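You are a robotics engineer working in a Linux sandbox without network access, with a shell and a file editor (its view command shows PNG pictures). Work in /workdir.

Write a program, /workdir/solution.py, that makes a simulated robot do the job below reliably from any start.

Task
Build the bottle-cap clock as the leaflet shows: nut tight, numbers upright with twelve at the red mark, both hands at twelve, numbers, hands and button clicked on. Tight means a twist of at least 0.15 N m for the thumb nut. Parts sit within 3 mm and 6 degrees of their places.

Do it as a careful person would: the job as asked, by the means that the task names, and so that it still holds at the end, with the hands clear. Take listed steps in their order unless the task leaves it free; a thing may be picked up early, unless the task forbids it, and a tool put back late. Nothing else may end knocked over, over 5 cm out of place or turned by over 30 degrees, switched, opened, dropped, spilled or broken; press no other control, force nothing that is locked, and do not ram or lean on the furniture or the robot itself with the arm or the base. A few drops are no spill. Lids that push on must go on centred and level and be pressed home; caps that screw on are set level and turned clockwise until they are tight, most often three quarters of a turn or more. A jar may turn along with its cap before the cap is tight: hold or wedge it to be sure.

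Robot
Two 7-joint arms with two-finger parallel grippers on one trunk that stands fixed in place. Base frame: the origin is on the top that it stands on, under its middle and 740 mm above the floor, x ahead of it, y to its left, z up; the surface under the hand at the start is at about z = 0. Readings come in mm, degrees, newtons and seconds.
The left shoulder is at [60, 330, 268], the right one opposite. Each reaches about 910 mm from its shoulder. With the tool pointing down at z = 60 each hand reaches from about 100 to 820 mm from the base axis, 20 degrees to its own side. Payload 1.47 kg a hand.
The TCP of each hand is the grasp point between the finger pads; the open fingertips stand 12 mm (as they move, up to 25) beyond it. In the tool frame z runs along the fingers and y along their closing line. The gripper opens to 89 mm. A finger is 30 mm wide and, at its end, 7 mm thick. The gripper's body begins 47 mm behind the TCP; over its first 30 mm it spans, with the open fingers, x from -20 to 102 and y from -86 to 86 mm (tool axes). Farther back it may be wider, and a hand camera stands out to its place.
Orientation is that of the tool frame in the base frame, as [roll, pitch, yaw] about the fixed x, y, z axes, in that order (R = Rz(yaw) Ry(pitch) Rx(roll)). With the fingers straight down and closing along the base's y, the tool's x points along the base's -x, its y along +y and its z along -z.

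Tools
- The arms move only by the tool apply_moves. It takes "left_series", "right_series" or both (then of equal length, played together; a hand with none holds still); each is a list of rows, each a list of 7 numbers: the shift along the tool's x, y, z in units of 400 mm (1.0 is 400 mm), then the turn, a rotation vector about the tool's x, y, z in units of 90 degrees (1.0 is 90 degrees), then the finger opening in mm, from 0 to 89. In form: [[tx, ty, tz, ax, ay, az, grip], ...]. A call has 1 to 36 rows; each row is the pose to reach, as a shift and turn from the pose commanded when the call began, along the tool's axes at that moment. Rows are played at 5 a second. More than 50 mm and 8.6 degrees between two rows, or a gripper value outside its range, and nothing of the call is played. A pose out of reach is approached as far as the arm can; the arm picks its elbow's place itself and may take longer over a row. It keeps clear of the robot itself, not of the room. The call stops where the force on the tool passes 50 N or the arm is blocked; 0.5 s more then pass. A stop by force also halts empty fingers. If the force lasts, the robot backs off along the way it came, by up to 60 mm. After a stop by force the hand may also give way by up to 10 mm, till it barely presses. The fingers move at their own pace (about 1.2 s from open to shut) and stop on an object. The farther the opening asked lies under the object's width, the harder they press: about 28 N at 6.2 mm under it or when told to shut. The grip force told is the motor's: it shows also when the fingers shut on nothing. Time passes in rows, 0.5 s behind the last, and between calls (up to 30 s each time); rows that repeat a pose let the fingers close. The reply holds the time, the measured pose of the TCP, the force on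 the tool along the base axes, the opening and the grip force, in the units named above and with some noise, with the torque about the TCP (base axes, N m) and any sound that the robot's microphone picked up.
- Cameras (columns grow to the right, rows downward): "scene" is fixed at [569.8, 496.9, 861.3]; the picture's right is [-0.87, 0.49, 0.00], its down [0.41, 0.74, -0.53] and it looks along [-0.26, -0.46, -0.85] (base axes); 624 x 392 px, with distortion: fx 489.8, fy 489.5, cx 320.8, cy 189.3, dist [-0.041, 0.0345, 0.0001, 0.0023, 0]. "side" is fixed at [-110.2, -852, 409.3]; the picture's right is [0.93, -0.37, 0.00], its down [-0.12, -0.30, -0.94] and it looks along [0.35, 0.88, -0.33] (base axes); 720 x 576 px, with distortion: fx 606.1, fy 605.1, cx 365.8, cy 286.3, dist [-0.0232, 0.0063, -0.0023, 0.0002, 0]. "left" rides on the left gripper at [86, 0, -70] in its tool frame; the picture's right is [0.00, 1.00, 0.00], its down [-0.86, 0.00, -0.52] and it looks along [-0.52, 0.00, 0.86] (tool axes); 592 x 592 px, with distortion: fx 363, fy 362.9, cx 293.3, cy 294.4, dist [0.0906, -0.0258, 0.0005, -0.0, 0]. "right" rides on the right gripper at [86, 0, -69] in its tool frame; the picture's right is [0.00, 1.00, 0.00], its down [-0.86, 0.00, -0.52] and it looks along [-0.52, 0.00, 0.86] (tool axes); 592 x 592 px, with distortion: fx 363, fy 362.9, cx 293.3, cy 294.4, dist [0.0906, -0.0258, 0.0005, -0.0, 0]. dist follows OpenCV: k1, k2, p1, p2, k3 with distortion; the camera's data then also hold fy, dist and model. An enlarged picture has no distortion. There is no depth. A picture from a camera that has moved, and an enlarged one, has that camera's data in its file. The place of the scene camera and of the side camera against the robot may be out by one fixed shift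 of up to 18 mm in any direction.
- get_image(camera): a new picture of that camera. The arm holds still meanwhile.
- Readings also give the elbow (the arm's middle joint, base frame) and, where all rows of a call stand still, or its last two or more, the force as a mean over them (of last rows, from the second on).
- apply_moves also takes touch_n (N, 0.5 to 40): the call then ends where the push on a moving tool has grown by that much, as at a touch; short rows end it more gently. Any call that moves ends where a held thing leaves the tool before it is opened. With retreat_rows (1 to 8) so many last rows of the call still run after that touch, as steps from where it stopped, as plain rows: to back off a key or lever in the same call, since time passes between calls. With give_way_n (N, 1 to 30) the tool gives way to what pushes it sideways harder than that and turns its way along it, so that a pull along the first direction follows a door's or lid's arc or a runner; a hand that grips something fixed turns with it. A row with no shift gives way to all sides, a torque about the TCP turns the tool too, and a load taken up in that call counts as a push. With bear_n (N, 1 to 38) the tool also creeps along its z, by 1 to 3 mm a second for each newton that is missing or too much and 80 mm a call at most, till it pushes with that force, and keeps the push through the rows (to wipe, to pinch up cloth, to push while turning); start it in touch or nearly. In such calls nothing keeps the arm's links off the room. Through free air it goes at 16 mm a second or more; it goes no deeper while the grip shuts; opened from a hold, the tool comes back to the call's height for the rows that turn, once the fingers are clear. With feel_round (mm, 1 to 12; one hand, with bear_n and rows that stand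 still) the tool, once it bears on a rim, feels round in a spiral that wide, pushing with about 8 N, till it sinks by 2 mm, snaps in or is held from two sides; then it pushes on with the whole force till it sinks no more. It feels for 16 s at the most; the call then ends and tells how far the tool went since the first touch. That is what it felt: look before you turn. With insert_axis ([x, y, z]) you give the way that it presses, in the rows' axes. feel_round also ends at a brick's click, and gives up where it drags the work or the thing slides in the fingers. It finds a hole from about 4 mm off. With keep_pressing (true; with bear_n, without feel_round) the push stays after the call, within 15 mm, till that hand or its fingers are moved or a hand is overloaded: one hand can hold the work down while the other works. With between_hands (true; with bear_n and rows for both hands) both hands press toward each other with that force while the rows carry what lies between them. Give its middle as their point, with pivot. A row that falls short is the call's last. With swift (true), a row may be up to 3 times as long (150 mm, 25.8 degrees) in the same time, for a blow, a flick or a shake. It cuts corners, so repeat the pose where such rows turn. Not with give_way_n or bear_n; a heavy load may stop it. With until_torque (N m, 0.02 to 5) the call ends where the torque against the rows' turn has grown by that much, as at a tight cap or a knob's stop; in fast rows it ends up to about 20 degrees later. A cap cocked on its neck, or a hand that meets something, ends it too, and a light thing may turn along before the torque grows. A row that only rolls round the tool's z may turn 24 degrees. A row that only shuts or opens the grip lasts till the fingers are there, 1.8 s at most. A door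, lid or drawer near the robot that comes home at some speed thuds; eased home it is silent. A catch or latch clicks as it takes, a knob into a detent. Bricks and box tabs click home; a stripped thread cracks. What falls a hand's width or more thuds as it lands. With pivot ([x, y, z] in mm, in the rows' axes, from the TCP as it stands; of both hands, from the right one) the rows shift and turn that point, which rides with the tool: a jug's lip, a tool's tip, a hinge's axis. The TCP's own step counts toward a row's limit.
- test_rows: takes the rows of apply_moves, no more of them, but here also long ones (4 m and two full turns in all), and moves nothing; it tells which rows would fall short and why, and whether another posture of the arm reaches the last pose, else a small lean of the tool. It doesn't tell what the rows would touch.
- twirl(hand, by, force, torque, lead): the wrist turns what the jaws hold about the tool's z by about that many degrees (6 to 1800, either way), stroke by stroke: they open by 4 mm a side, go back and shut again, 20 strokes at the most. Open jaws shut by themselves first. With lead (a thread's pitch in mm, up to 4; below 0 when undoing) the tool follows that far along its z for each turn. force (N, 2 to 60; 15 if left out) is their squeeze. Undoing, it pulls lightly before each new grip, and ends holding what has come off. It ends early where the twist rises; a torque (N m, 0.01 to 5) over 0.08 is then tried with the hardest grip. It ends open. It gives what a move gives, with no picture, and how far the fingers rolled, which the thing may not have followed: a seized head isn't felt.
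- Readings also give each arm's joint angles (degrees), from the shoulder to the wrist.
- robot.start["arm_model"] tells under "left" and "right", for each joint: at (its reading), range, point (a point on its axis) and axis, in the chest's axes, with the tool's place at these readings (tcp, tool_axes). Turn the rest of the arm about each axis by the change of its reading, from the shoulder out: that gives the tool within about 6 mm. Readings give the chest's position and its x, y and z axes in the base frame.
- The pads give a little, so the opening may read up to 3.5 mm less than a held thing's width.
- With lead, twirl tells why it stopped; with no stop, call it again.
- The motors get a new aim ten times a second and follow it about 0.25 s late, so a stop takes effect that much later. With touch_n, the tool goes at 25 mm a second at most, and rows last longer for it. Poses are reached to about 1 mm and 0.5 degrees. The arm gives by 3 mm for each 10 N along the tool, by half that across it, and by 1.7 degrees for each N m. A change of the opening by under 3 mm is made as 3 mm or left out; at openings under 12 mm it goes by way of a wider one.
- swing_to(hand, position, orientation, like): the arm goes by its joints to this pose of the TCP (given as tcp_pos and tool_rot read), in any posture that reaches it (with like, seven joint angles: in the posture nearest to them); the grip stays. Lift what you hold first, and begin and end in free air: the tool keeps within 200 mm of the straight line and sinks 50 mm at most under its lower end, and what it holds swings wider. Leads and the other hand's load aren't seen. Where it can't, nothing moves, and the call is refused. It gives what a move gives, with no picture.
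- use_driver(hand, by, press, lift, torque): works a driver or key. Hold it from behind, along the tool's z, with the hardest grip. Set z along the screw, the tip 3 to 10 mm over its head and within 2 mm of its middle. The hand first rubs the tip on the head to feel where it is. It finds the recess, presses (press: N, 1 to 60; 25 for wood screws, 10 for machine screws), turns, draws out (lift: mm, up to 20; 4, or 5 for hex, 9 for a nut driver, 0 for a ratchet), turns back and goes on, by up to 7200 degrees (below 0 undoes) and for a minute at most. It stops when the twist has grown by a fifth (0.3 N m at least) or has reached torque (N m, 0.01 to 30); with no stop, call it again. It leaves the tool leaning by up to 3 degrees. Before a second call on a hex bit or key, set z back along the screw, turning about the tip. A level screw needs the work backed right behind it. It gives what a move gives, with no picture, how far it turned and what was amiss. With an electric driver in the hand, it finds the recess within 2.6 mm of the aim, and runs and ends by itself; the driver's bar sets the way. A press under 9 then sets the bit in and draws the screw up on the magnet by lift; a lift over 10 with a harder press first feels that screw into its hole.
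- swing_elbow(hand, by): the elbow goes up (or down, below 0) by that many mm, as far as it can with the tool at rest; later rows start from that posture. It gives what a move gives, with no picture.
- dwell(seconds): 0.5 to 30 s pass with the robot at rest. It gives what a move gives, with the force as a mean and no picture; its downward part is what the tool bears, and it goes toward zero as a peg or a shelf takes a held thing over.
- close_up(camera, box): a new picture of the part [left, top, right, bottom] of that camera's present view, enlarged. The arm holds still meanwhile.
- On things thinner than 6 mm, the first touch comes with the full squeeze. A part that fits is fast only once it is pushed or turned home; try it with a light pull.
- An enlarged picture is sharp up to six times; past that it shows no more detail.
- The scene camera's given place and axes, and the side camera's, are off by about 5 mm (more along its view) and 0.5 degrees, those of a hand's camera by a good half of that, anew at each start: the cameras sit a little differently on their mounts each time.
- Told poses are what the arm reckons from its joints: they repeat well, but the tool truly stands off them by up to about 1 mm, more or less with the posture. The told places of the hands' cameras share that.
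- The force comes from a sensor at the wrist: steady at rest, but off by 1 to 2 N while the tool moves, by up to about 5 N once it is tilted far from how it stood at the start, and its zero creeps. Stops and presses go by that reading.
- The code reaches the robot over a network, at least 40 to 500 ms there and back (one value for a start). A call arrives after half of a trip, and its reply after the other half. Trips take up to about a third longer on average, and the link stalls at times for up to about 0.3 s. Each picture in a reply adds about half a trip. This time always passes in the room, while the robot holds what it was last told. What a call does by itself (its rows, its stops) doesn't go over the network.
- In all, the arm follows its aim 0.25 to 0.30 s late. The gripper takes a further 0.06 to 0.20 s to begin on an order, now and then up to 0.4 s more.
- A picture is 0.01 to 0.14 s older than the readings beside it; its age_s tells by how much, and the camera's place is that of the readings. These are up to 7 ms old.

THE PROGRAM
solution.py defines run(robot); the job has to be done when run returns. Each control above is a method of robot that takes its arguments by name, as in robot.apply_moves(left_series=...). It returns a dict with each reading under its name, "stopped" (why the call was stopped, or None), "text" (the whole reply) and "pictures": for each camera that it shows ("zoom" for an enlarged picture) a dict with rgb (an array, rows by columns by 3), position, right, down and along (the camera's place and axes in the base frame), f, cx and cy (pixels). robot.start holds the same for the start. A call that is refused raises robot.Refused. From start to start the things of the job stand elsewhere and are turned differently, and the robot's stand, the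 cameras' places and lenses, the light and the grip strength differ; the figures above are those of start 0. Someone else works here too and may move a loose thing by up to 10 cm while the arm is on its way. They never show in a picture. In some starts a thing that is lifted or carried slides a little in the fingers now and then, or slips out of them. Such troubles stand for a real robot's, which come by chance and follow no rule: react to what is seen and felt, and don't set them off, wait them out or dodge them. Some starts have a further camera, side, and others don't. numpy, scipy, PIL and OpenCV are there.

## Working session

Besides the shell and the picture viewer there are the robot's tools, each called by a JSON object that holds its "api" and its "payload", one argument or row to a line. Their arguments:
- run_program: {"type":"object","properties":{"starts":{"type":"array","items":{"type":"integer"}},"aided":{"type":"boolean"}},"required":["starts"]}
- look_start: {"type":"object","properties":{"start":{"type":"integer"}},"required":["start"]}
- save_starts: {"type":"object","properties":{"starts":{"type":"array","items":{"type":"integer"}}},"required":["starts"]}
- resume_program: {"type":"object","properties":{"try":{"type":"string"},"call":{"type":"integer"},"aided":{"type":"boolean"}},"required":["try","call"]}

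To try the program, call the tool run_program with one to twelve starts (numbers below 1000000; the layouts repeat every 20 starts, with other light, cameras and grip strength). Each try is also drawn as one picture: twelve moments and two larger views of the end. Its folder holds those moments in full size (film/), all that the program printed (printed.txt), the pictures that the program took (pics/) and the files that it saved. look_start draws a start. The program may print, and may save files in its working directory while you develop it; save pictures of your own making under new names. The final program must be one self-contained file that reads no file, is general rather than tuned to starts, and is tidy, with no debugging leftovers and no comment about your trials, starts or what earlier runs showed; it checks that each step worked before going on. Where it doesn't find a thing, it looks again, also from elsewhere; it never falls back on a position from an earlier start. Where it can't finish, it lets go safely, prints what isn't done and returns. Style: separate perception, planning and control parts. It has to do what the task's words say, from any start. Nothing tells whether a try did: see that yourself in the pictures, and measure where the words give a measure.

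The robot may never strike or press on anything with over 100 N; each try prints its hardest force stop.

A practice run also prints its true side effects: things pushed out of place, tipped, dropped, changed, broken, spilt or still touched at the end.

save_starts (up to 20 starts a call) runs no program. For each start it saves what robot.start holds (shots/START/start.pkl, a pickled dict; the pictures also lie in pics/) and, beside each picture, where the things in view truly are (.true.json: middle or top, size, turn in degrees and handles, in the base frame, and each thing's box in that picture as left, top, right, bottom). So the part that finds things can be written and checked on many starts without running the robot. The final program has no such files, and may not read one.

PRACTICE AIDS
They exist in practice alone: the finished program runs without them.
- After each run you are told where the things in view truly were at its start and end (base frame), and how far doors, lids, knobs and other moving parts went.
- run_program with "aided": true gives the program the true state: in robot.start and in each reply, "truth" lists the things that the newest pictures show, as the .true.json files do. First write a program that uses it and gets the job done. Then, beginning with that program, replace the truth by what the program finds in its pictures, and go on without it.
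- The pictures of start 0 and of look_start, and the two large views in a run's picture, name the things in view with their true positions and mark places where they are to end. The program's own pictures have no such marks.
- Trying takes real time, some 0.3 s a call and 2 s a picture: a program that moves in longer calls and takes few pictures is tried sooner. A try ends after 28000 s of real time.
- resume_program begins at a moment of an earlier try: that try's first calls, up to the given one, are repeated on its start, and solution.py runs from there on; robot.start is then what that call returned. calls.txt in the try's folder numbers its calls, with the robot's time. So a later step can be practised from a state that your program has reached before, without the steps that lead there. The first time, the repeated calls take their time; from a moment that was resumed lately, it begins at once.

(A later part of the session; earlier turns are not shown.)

```bash
cd /workdir && ls -la . src dev && cat dev/build.sh && cat src/p0_geometry.py src/p1_kit.py
```

```text
.:
total 92
drwxr-xr-x 10 agent agent  4096 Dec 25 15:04 .
drwxr-xr-x 22 root  root   4096 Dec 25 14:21 ..
drwxr-xr-x  2 agent agent  4096 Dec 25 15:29 __pycache__
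drwxr-xr-x  2 agent agent  4096 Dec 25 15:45 dev
drwxr-xr-x  2 agent agent  4096 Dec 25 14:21 pics
drwxr-xr-x 34 agent agent  4096 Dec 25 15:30 runs
drwxr-xr-x 22 agent agent  4096 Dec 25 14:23 shots
-rw-r--r--  1 agent agent 48551 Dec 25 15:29 solution.py
drwxr-xr-x  2 agent agent  4096 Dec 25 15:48 src
drwxr-xr-x  3 agent agent  4096 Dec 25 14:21 start0
drwxr-xr-x  2 agent agent  4096 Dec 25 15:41 tmp

dev:
total 156
drwxr-xr-x  2 agent agent 4096 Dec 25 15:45 .
drwxr-xr-x 10 agent agent 4096 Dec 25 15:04 ..
-rw-r--r--  1 agent agent 4637 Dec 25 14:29 base.py
-rwxr-xr-x  1 agent agent  156 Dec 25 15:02 build.sh
-rw-r--r--  1 agent agent 2810 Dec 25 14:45 common.py
-rw-r--r--  1 agent agent 1310 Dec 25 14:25 e1.py
-rw-r--r--  1 agent agent  724 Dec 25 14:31 e2.py
-rw-r--r--  1 agent agent 1485 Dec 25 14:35 e3.py
-rw-r--r--  1 agent agent 1791 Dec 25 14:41 e4.py
-rw-r--r--  1 agent agent  917 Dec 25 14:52 e5.py
-rw-r--r--  1 agent agent 1983 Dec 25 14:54 e6.py
-rw-r--r--  1 agent agent 1323 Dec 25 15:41 f1.py
-rw-r--r--  1 agent agent  558 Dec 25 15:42 f2.py
-rw-r--r--  1 agent agent  802 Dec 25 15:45 f3.py
-rw-r--r--  1 agent agent 1802 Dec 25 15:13 log.py
-rw-r--r--  1 agent agent 1489 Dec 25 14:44 m1.py
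-rw-r--r--  1 agent agent 1079 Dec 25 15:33 m10.py
-rw-r--r--  1 agent agent 1423 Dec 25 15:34 m11.py
-rw-r--r--  1 agent agent 3727 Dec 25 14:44 m2.py
-rw-r--r--  1 agent agent 2416 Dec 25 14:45 m3.py
-rw-r--r--  1 agent agent 1102 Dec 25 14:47 m4.py
-rw-r--r--  1 agent agent 2890 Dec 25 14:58 m5.py
-rw-r--r--  1 agent agent 2710 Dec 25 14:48 m6.py
-rw-r--r--  1 agent agent 1705 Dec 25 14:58 m7.py
-rw-r--r--  1 agent agent  643 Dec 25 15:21 m8.py
-rw-r--r--  1 agent agent  987 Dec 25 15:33 m9.py
-rw-r--r--  1 agent agent  703 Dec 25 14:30 multi.py
-rw-r--r--  1 agent agent  718 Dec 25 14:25 sheet.py
-rw-r--r--  1 agent agent 1437 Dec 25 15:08 t0.py
-rw-r--r--  1 agent agent 3652 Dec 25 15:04 t1.py
-rw-r--r--  1 agent agent 1054 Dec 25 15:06 t2.py
-rw-r--r--  1 agent agent 2440 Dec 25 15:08 t3.py
-rw-r--r--  1 agent agent 4133 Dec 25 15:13 t4.py
-rw-r--r--  1 agent agent 2822 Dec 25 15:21 t5.py
-rw-r--r--  1 agent agent 1042 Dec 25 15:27 t6.py
-rw-r--r--  1 agent agent 1941 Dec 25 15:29 t7.py
-rw-r--r--  1 agent agent   53 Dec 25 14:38 t_col.py

src:
total 108
drwxr-xr-x  2 agent agent  4096 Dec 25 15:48 .
drwxr-xr-x 10 agent agent  4096 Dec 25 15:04 ..
-rw-r--r--  1 agent agent  8200 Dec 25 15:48 p0_geometry.py
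-rw-r--r--  1 agent agent 12512 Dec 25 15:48 p1_kit.py
-rw-r--r--  1 agent agent 11543 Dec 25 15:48 p2_vision.py
-rw-r--r--  1 agent agent 13035 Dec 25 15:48 p3_finding.py
-rw-r--r--  1 agent agent 17457 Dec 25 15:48 p4_planning.py
-rw-r--r--  1 agent agent  8191 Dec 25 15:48 p5_control.py
-rw-r--r--  1 agent agent 13260 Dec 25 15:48 p6_looking.py
#!/bin/bash
# build.sh [dev files...]  -> solution.py
cd /workdir; cat src/p*.py "$@" > solution.py; python3 -m py_compile solution.py && wc -l solution.py
"""Builds the bottle-cap clock in the order of its leaflet.

The file has five parts: geometry, the shapes of the kit, perception, planning
and control; the job at the end ties them together. Lengths are in mm, angles
in degrees, forces in N. A pose is a 4 x 4 matrix in the base frame. In a
part's own frame z is up, the origin lies in the middle of its underside and x
points to twelve o'clock.
"""
import functools
import heapq
import itertools
import math
import re
from dataclasses import dataclass, field

import cv2
import numpy as np
from scipy import ndimage
from scipy.optimize import linear_sum_assignment
from scipy.spatial import ConvexHull
from scipy.spatial.transform import Rotation


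class Trouble(Exception):
    """A step did not work out; the message says what was seen or felt."""


class Missing(Trouble):
    """Trying again would not help."""


# ---------------------------------------------------------------------------
# Geometry
# ---------------------------------------------------------------------------

UP = np.array([0.0, 0.0, 1.0])


def frame(position=(0, 0, 0), rotation=np.eye(3)):
    pose = np.eye(4)
    pose[:3, :3] = rotation
    pose[:3, 3] = position
    return pose


def shift(x=0.0, y=0.0, z=0.0):
    return frame((x, y, z))


def turn(x=0.0, y=0.0, z=0.0):
    """The pose that turns by the rotation vector (x, y, z)."""
    return frame(rotation=cv2.Rodrigues(np.radians([x, y, z], dtype=float))[0])


def motion(six):
    """The pose with the shift six[:3] and the rotation vector six[3:]."""
    return shift(*six[:3]) @ turn(*six[3:])


def six_of(pose):
    return np.r_[pose[:3, 3], Rotation.from_matrix(pose[:3, :3]).as_rotvec(degrees=True)]


def inverse(pose):
    return frame(-pose[:3, :3].T @ pose[:3, 3], pose[:3, :3].T)


def carry(pose, points):
    return np.asarray(points, float) @ pose[:3, :3].T + pose[:3, 3]


def place_of(pose):
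    return pose[:3, 3].copy()


def yaw_of(pose):
    return math.degrees(math.atan2(pose[1, 0], pose[0, 0]))


def tilt_of(pose):
    return math.degrees(math.acos(np.clip(pose[2, 2], -1, 1)))


def level(pose):
    """The upright pose with the same place and heading."""
    return frame(place_of(pose)) @ turn(z=yaw_of(pose))


def wrap(angle, period=360.0):
    return (angle + period / 2) % period - period / 2


def length(vector):
    return float(np.linalg.norm(vector))


def unit(vectors):
    return vectors / np.maximum(np.linalg.norm(vectors, axis=-1, keepdims=True), 1e-9)


def bearing(vector):
    return math.degrees(math.atan2(vector[1], vector[0]))


def heading(angle):
    return np.array([math.cos(math.radians(angle)), math.sin(math.radians(angle)), 0.0])


def gap_between(one, other):
    """Distance and angle between two poses."""
    six = six_of(inverse(one) @ other)
    return length(six[:3]), length(six[3:])


def axes_from(z_axis, x_hint):
    """The rotation with this z axis whose x axis is nearest to the hint."""
    z_axis = unit(np.asarray(z_axis, float))
    y_axis = np.cross(z_axis, x_hint)
    if length(y_axis) < 1e-6:
        y_axis = np.cross(z_axis, np.roll(z_axis, 1) * (1, -1, 0.5))
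    y_axis = unit(y_axis)
    return np.c_[np.cross(y_axis, z_axis), y_axis, z_axis]


def pointing_down(position, yaw, lean=0.0):
    """A tool pose, fingers down, camera toward yaw; a lean lifts the camera's side."""
    return frame(position) @ turn(z=yaw) @ turn(x=180) @ turn(y=lean)


class Solid:
    """A convex body, given by its corners."""

    def __init__(self, corners):
        self.corners = np.asarray(corners, float)
        self.hull = ConvexHull(self.corners)
        self.planes = np.unique(np.round(self.hull.equations, 5), axis=0)
        self.low, self.high = self.corners.min(axis=0), self.corners.max(axis=0)

    def moved(self, pose):
        return Solid(carry(pose, self.corners))

    def distance(self, points):
        """At most the distance of each point from the body; below 0 inside it."""
        return (points @ self.planes[:, :3].T + self.planes[:, 3]).max(axis=-1)

    def hides(self, points, eye, skin=0.05):
        """Which points are behind or inside the body, seen from the eye."""
        start = points @ self.planes[:, :3].T + self.planes[:, 3] + skin
        slope = (self.planes[:, :3] @ eye + self.planes[:, 3] + skin) - start
        crossing = -start / np.where(np.abs(slope) < 1e-9, 1e-9, slope)
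        enters = np.where(slope <= -1e-9, crossing, 0).max(axis=1)
        leaves = np.where(slope > -1e-9, crossing, 1).min(axis=1)
        return np.maximum(enters, 0) < np.minimum(leaves, 1)

    def skin(self, step):
        """Points all over the surface, about step apart."""
        points = []
        for a, b, c in self.corners[self.hull.simplices]:
            count = math.ceil(2 * max(length(b - a), length(c - a), length(c - b)) / step)
            u, v = np.array([(i, j) for i in range(count + 1) for j in range(count + 1 - i)]).T / count
            points.append(a + np.outer(u, b - a) + np.outer(v, c - a))
        points = np.vstack(points)
        points = points[np.argsort(-np.linalg.norm(points - points.mean(axis=0), axis=1))]
        return points[np.unique(np.floor(points / step), axis=0, return_index=True)[1]]

    def edge_points(self, step):
        """Rows of point, direction and the normals of the two faces that meet there."""
        normals, rows = self.hull.equations[:, :3], []
        for face, others in enumerate(self.hull.neighbors):
            for corner, other in enumerate(others):
                if other > face and normals[face] @ normals[other] < 0.99999:
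                    a, b = self.corners[np.delete(self.hull.simplices[face], corner)]
                    rows += line_points(a, b, step, normals[face], normals[other])
        return rows


def line_points(a, b, step, normal, other_normal):
    count = max(1, round(length(b - a) / step))
    return [np.r_[a + (b - a) * (k + 0.5) / count, unit(b - a), normal, other_normal]
            for k in range(count)]


def circle(radius, z=0.0, count=48, centre=(0, 0)):
    angles = np.arange(count) * 2 * math.pi / count
    return np.c_[centre[0] + radius * np.cos(angles), centre[1] + radius * np.sin(angles),
                 np.full(count, float(z))]


def box(x_range, y_range, z_range):
    return Solid(list(itertools.product(x_range, y_range, z_range)))


def turned_body(profile, count=48, centre=(0, 0)):
    """A body of revolution about z, from (radius, z) pairs."""
    return Solid(np.vstack([circle(radius, z, count, centre) for radius, z in profile]))


def prism(outline, z_range):
    return Solid([(x, y, z) for x, y in outline for z in z_range])


class Shape:
    """What a camera can see of a thing: the edges of its solids and flat marks.

    A mark is a closed outline with the normal of its face; lines are drawn
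    as a thin dark stroke rather than as the border between two colours.
    """

    def __init__(self, solids, marks=(), lines=(), step=1.0):
        self.solids = list(solids)
        rows = [row for solid in solids for row in solid.edge_points(step)]
        counts = [len(rows)]
        for group in (marks, lines):
            for outline, normal in group:
                for a, b in zip(outline, np.roll(outline, -1, axis=0)):
                    rows += line_points(a, b, step, normal, normal)
            counts.append(len(rows))
        self.points, self.directions, self.normal_a, self.normal_b = np.hsplit(np.array(rows), 4)
        index = np.arange(len(rows))
        self.sharp = (index >= counts[0]) | (np.sum(self.normal_a * self.normal_b, axis=1) < 0.8)
        self.stroke = index >= counts[1]

    def visible(self, eye):
        """Indices of the edge points in sight, and which of them are on an outline."""
        sight = unit(eye - self.points)
        facing_a = np.sum(sight * self.normal_a, axis=1)
        facing_b = np.sum(sight * self.normal_b, axis=1)
        outline = (facing_a > 0) != (facing_b > 0)
        index = np.flatnonzero(outline | (self.sharp & (np.minimum(facing_a, facing_b) > 0.15)))
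        for solid in self.solids:
            index = index[~solid.hides(self.points[index], eye)]
        return index, outline[index]


# ---------------------------------------------------------------------------
# The shapes of the kit and of the hand
# ---------------------------------------------------------------------------

CRADLE_FLOOR, CRADLE_SEAT = 12.0, 28.0
DIAL_FACE, PEG_TOP, PEG_CIRCLE = 5.0, 14.0, 82.0
RISER_TOP, STRIP_TOP = 35.0, 10.0
CAP_TOP, LABEL_RADIUS = 6.7, 10.75

# The outlines of the digits on the caps: right and up in tenths of a mm.
DIGITS = {
    "0": "-1,72 -19,68 -27,63 -34,55 -42,35 -44,2 -41,-26 -32,-45 -27,-51 -17,-56 -6,-59 4,-59 20,-54 28,-48 33,-40 "
         "38,-29 42,-15 43,18 39,39 36,48 30,58 18,68 / -4,52 3,52 11,47 15,39 18,23 18,-11 15,-27 10,-36 1,-40 -8,-38 "
         "-14,-32 -18,-21 -19,-7 -19,20 -17,39 -13,46 -9,50",
    "1": "-8,69 -39,48 -39,30 -12,47 -9,46 -9,-37 -11,-38 -39,-38 -40,-55 -37,-57 45,-57 44,-38 17,-38 16,-37 16,68",
    "2": "-26,64 -32,59 -39,50 -43,39 -43,34 -20,33 -17,41 -13,47 -7,49 1,49 6,48 12,44 15,37 15,30 8,18 -22,-9 "
         "-38,-27 -45,-39 -45,-56 41,-57 41,-37 -15,-36 -11,-28 24,2 34,14 39,29 39,40 36,51 27,62 12,68 -10,69",
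    "3": "-9,69 -20,67 -31,61 -40,51 -45,37 -21,34 -17,44 -13,48 -5,51 5,49 11,44 14,38 14,30 12,25 4,19 -15,16 -15,-2 "
         "3,-3 11,-7 17,-15 16,-27 13,-31 8,-35 -7,-37 -17,-32 -23,-20 -46,-22 -47,-24 -41,-39 -30,-50 -15,-56 5,-57 "
         "16,-55 27,-50 34,-44 39,-36 41,-26 41,-17 39,-8 29,2 14,8 26,13 33,20 38,30 38,41 36,49 32,56 23,64 9,69",
    "4": "5,69 -48,-11 -49,-29 -48,-31 7,-31 9,-33 9,-56 31,-57 33,-31 47,-31 49,-30 49,-13 33,-12 32,-11 32,68 / 8,44 "
         "8,-11 -27,-12 -28,-10",
    "5": "-38,69 -42,0 -19,0 -8,7 5,7 9,5 15,0 18,-7 19,-17 17,-25 14,-30 4,-37 -7,-37 -13,-35 -18,-31 -22,-23 -45,-24 "
         "-43,-35 -39,-42 -33,-48 -19,-55 -9,-57 4,-57 19,-53 27,-49 34,-42 41,-30 43,-19 43,-8 41,3 37,11 32,18 27,22 "
         "16,26 -2,27 -17,21 -16,50 -14,51 36,51 36,68",
    "6": "0,69 -11,68 -20,64 -28,59 -34,51 -39,41 -43,27 -44,-6 -40,-27 -31,-43 -24,-50 -16,-54 -5,-57 6,-57 15,-55 "
         "24,-51 33,-43 40,-28 41,-9 39,1 35,9 29,16 22,21 11,23 -3,23 -11,19 -19,12 -21,13 -20,27 -17,37 -13,43 -6,49 "
         "-2,51 6,50 12,45 17,38 38,42 33,54 25,63 13,68 / -3,6 4,5 11,1 15,-4 17,-11 17,-21 14,-30 10,-35 3,-38 "
         "-4,-38 -11,-34 -16,-27 -19,-18 -19,-9 -15,-1 -10,4",
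    "7": "-43,69 -43,49 18,48 -3,15 -14,-5 -21,-24 -24,-39 -25,-56 -1,-57 3,-29 10,-8 22,17 42,49 42,68",
    "8": "-16,68 -26,64 -32,60 -38,54 -42,44 -42,33 -39,23 -32,15 -22,9 -34,3 -41,-5 -45,-16 -44,-31 -38,-43 -27,-52 "
         "-9,-57 12,-56 23,-53 30,-48 36,-42 41,-33 43,-17 38,-4 31,3 19,9 29,15 37,24 39,33 39,43 33,56 27,62 21,65 "
         "5,69 / -11,-1 -5,1 4,0 10,-2 15,-7 17,-14 17,-25 15,-32 11,-37 3,-40 -5,-40 -13,-37 -17,-33 -20,-25 -20,-12 "
         "-16,-5 / -9,51 4,52 12,46 15,39 15,31 13,24 9,20 3,18 -6,18 -11,20 -15,24 -17,29 -17,41 -15,47",
    "9": "-9,69 -27,63 -34,58 -40,50 -45,33 -43,12 -38,2 -33,-4 -28,-8 -18,-12 -1,-12 8,-8 17,-1 17,-10 15,-23 10,-31 "
         "5,-36 -1,-38 -7,-38 -13,-36 -17,-32 -21,-25 -39,-27 -42,-29 -37,-42 -29,-51 -16,-56 1,-57 9,-55 19,-51 "
         "27,-44 32,-37 37,-25 40,-12 41,21 36,45 26,59 19,65 11,68 / -5,51 1,50 8,47 14,39 16,31 16,21 13,13 7,7 -1,5 "
         "-8,6 -13,9 -18,16 -20,23 -20,33 -17,43 -11,49",
}


@dataclass
class Patch:
    """Points of a thing, all at one height, that show a paint; with a weight below 0, that don't."""
    paint: str
    z: float
    points: np.ndarray
    weight: float = 1.0


@dataclass(eq=False)
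class Thing:
    """Something on the table.

    The pattern is how a large thing looks from above, and the front is what
    tells its four quarter turns apart.
    """
    name: str
    shape: Shape
    pattern: tuple = ()
    front: tuple = ()

    @property
    def corners(self):
        return np.vstack([solid.corners for solid in self.shape.solids])

    @property
    def middle(self):
        return (self.corners.min(axis=0) + self.corners.max(axis=0)) / 2

    @property
    def size(self):
        return float(np.ptp(self.corners, axis=0).max())


@dataclass(eq=False)
class Part(Thing):
    """A thing that the robot handles.

    Each hold is a frame on the part whose y axis is a line along which the
    fingers can close; they then stand width apart and may touch the part
    between the two heights of the band. After a turn by period about z the
    part looks the same. The first of its solids, as many as painted says,
    have its paint. Let go at a tilt under topple, it falls upright. A cap
    also has a number and a label.
    """
    paint: str = ""
    width: float = 0.0
    band: tuple = ()
    holds: tuple = ()
    period: float = 360.0
    painted: int = 1
    topple: float = 35.0
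    number: int = 0
    label: Shape = None


def turns(step, first=0.0):
    return [turn(z=angle) for angle in np.arange(first, 360, step)]


def peg_place(hour):
    return PEG_CIRCLE * heading(-30 * hour)


def area(half_x, half_y, centres=((0, 0),), step=4.0):
    """Points that fill a rectangle about each of the centres."""
    xs, ys = (np.linspace(-half, half, round(2 * half / step) + 1) for half in (half_x, half_y))
    return np.array([(centre[0] + x, centre[1] + y) for centre in centres for x in xs for y in ys])


def border(half_x, half_y):
    """Points in a narrow band just outside a rectangle."""
    points = area(half_x + 12, half_y + 12)
    return points[np.any(np.abs(points) > (half_x + 2, half_y + 2), axis=1)]


def cradle_shape():
    solids = [box((-118, 118), (-118, 118), (0, CRADLE_FLOOR)), box((-34.4, -29.2), (-34.4, 34.4), (12, 16.6))]
    for side in (1, -1):
        solids += [box((-29.2, 34.4), (side * 29.2, side * 34.4), (12, 16.6)),
                   box((29.2, 34.4), (side * 13.3, side * 29.2), (12, 16.6))]
        for end in (1, -1):
            solids += [box((end * 80.3, end * 115.6), (side * 80.3, side * 115.6), (12, CRADLE_SEAT)),
                       box((end * 80.3, end * 115.6), (side * 106.3, side * 115.6), (CRADLE_SEAT, 31.2)),
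                       box((end * 106.3, end * 115.6), (side * 80.3, side * 106.3), (CRADLE_SEAT, 31.2))]
    screws = [(circle(4.05, 12.2, 16, centre), UP) for centre in itertools.product((-55, 55), (-100, 100))]
    return Shape(solids, screws, step=3)


def dial_shape():
    pegs = [turned_body([(12.9, DIAL_FACE), (12.9, 12.4), (11.4, PEG_TOP)], 24, peg[:2]) for peg in PEGS]
    return Shape([box((-105, 105), (-105, 105), (0, DIAL_FACE))] + pegs,
                 marks=[(circle(4.75, DIAL_FACE, 16), UP), (RED_MARK, UP)],
                 lines=[(circle(62.9, DIAL_FACE, 96), UP)], step=4)


def shaft_solids():
    return [turned_body([(4.0, 16), (4.0, 33.5), (3.0, 35)], 24), turned_body([(2.8, 35), (2.8, 44.3), (2.0, 45.3)], 24),
            turned_body([(1.75, 45.3), (1.75, 56.6), (1.0, 58)], 24)]


def bored(solids, radius, height, step=1.0):
    """The shape of solids with a hole along z through them."""
    return Shape(solids, [(circle(radius, height, 24), UP), (circle(radius, 0, 24), -UP)], step=step)


def hand_shape(reach, root, belly, bore):
    blade = [(6.5, root), (0.7 * reach, belly), (reach, 0), (0.7 * reach, -belly), (6.5, -root)]
    return bored([turned_body([(7.5, 0), (7.5, 9)], 24), prism(blade, (0.2, 1.4))], bore, 9)


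def number_outlines(number):
    """The printed number as closed outlines in the cap's frame."""
    scale, middles = (1.0, [(0, 0)]) if number < 10 else (0.787, [(-4.11, 0.15), (3.95, 0.15)])
    outlines = [np.array([pair.split(",") for pair in outline.split()], float) * scale / 10 + middle
                for digit, middle in zip(str(number), middles) for outline in DIGITS[digit].split("/")]
    if number in (6, 9):
        outlines.append(np.array([(-3.5, -8.5), (3.5, -8.5), (3.5, -7.2), (-3.5, -7.2)]))
    return [np.c_[outline[:, 1], -outline[:, 0], np.full(len(outline), CAP_TOP)] for outline in outlines]


def cap_part(number):
    marks = number_outlines(number) + [circle(LABEL_RADIUS, CAP_TOP)]
    return Part(f"cap {number}", Shape([turned_body([(15.7, 0), (13.6, 5.2), (12.4, CAP_TOP)], 24)]),
                paint=("red", "yellow", "teal")[number % 3], width=31.4, band=(0, 4.5), holds=turns(15),
                topple=70, number=number, label=Shape([], [(mark, UP) for mark in marks]))


PEGS = [peg_place(hour) for hour in range(12)]
RED_MARK = np.array([(62.0, 0, DIAL_FACE), (43.0, 9.5, DIAL_FACE), (43.0, -9.5, DIAL_FACE)])
TRAY_PLACES = [np.array([x, y, 23.0]) for x in (-52, 0, 52) for y in (-78, -26, 26, 78)]

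CRADLE = Thing("cradle", cradle_shape(), (
    Patch("wood", 12, area(112, 112)), Patch("wood", 12, border(118, 118), -1),
    Patch("orange", 28, area(12, 12, list(itertools.product((-98, 98), repeat=2))), 0.5),
    Patch("orange", 12, area(12, 12, ((98, 0), (-98, 0), (0, 98), (0, -98))), -0.5)),
    (Patch("orange", 16.6, area(0, 8, [(-31.8, 0)])), Patch("orange", 14, area(0, 8, [(31.8, 0)]), -1)))
STRIP = Thing("strip", Shape([box((-120, 120), (-50, 50), (0, STRIP_TOP))], step=3), (
    Patch("wood", STRIP_TOP, area(116, 46)), Patch("wood", STRIP_TOP, border(120, 50), -1)))
TRAY = Thing("tray", Shape([box((-82, 82), (-108, 108), (0, 10))], step=3), (
    Patch("wood", 30, area(6, 6, TRAY_PLACES), -1), Patch("wood", 10, area(78, 104), 1),
    Patch("wood", 10, border(82, 108), -1)))
SHAFT = Shape(shaft_solids())
RISER = turned_body([(100, 0), (100, RISER_TOP)], 16)

DIAL = Part("board", dial_shape(), (
    Patch("pale", DIAL_FACE, area(100, 100)), Patch("pale", DIAL_FACE, border(105, 105), -0.7),
    Patch("wood", PEG_TOP, area(6, 6, PEGS))),
    (Patch("red", DIAL_FACE, area(4, 4, [(49, 0)])),), width=25.8, band=(DIAL_FACE, 12.4),
    holds=[frame(peg) @ turn(z=side + bearing(peg)) for peg in PEGS for side in (90, -90)])
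MOVEMENT = Part("movement", Shape([box((-27.8, 27.8), (-27.8, 27.8), (0, 15.8)), box((27.8, 51.8), (-9.7, 9.7), (0, 2))]
                                  + shaft_solids(), step=1.5), paint="black", width=56, band=(5.5, 16), holds=turns(90))
WASHER = Part("washer", bored([turned_body([(12, 0), (12, 1.6)])], 4.4, 1.6),
              paint="steel", width=24, band=(0, 1.6), holds=turns(15), period=30)
NUT = Part("nut", bored([turned_body([(11.5, 0), (11.5, 9)], 12)], 4.3, 9),
           paint="yellow", width=22.2, band=(0, 9), holds=turns(30, 15), period=30, topple=55)
CAPS = [cap_part(number) for number in (12, 3, 6, 9, 1, 4, 7, 10, 2, 5, 8, 11)]
HOUR_HAND = Part("hour hand", hand_shape(46, 3.05, 6.0, 2.9),
                 paint="black", width=15, band=(0, 9), holds=turns(15), painted=2)
MINUTE_HAND = Part("minute hand", hand_shape(64, 3.0, 3.9, 1.85),
                   paint="blue", width=15, band=(0, 9), holds=turns(15), painted=2)
BUTTON = Part("button", Shape([turned_body([(6.5, 0), (6.5, 9), (3.5, 11.5)], 24)], [(circle(1.85, 0, 24), -UP)]),
              paint="red", width=13, band=(0, 9), holds=turns(15), period=30)


@dataclass
class Seat:
    """Where a part ends, as the height of its underside above that of the cradle or the board.

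    It begins to enter mouth mm higher, and may come to rest up to slack mm
    higher until it is screwed or clicked home. It is let go drop mm higher.
    """
    height: float
    mouth: float
    slack: float
    drop: float = 0.0


SEATS = {MOVEMENT: Seat(CRADLE_FLOOR, 5, 1.5), DIAL: Seat(CRADLE_SEAT, 42, 1.5), WASHER: Seat(DIAL_FACE, 37, 2.5, 4),
         NUT: Seat(6.6, 35.5, 7.2), HOUR_HAND: Seat(17.8, 24.5, 2.5), MINUTE_HAND: Seat(27.8, 14.5, 2.5),
         BUTTON: Seat(38, 4.5, 2.5), **{cap: Seat(9.2, 5, 2.5) for cap in CAPS}}

PAD_HALF_WIDTH = 15.0


def fingertip(opening):
    """How far the fingertips stand beyond the TCP; they swing on links of 55 mm."""
    return math.sqrt(55 ** 2 - (opening / 2 - 9) ** 2) - 29.75


def finger_solids(opening, tip=None):
    tip = fingertip(opening) if tip is None else tip
    solids = []
    for side in (1, -1):
        sections = [((-16, 16), (0, 7), (0, 42))], [((-9, 9), (3, 13), (9,)), ((-13, 13), (3, 36), (52, 70))]
        for group in sections:
            solids.append(Solid([(x, side * (opening / 2 + y), tip - z)
                                 for section in group for x, y, z in itertools.product(*section)]))
    return solids


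def body_solids(opening):
    span = max(55, opening / 2 + 42)
    return [box((-20, 20), (-span, span), (-77, -47)), box((20, 102), (-35, 35), (-100, -47)),
            box((-55, 45), (-52, 52), (-150, -77)), turned_body([(45, -280), (45, -150)], 12)]
```

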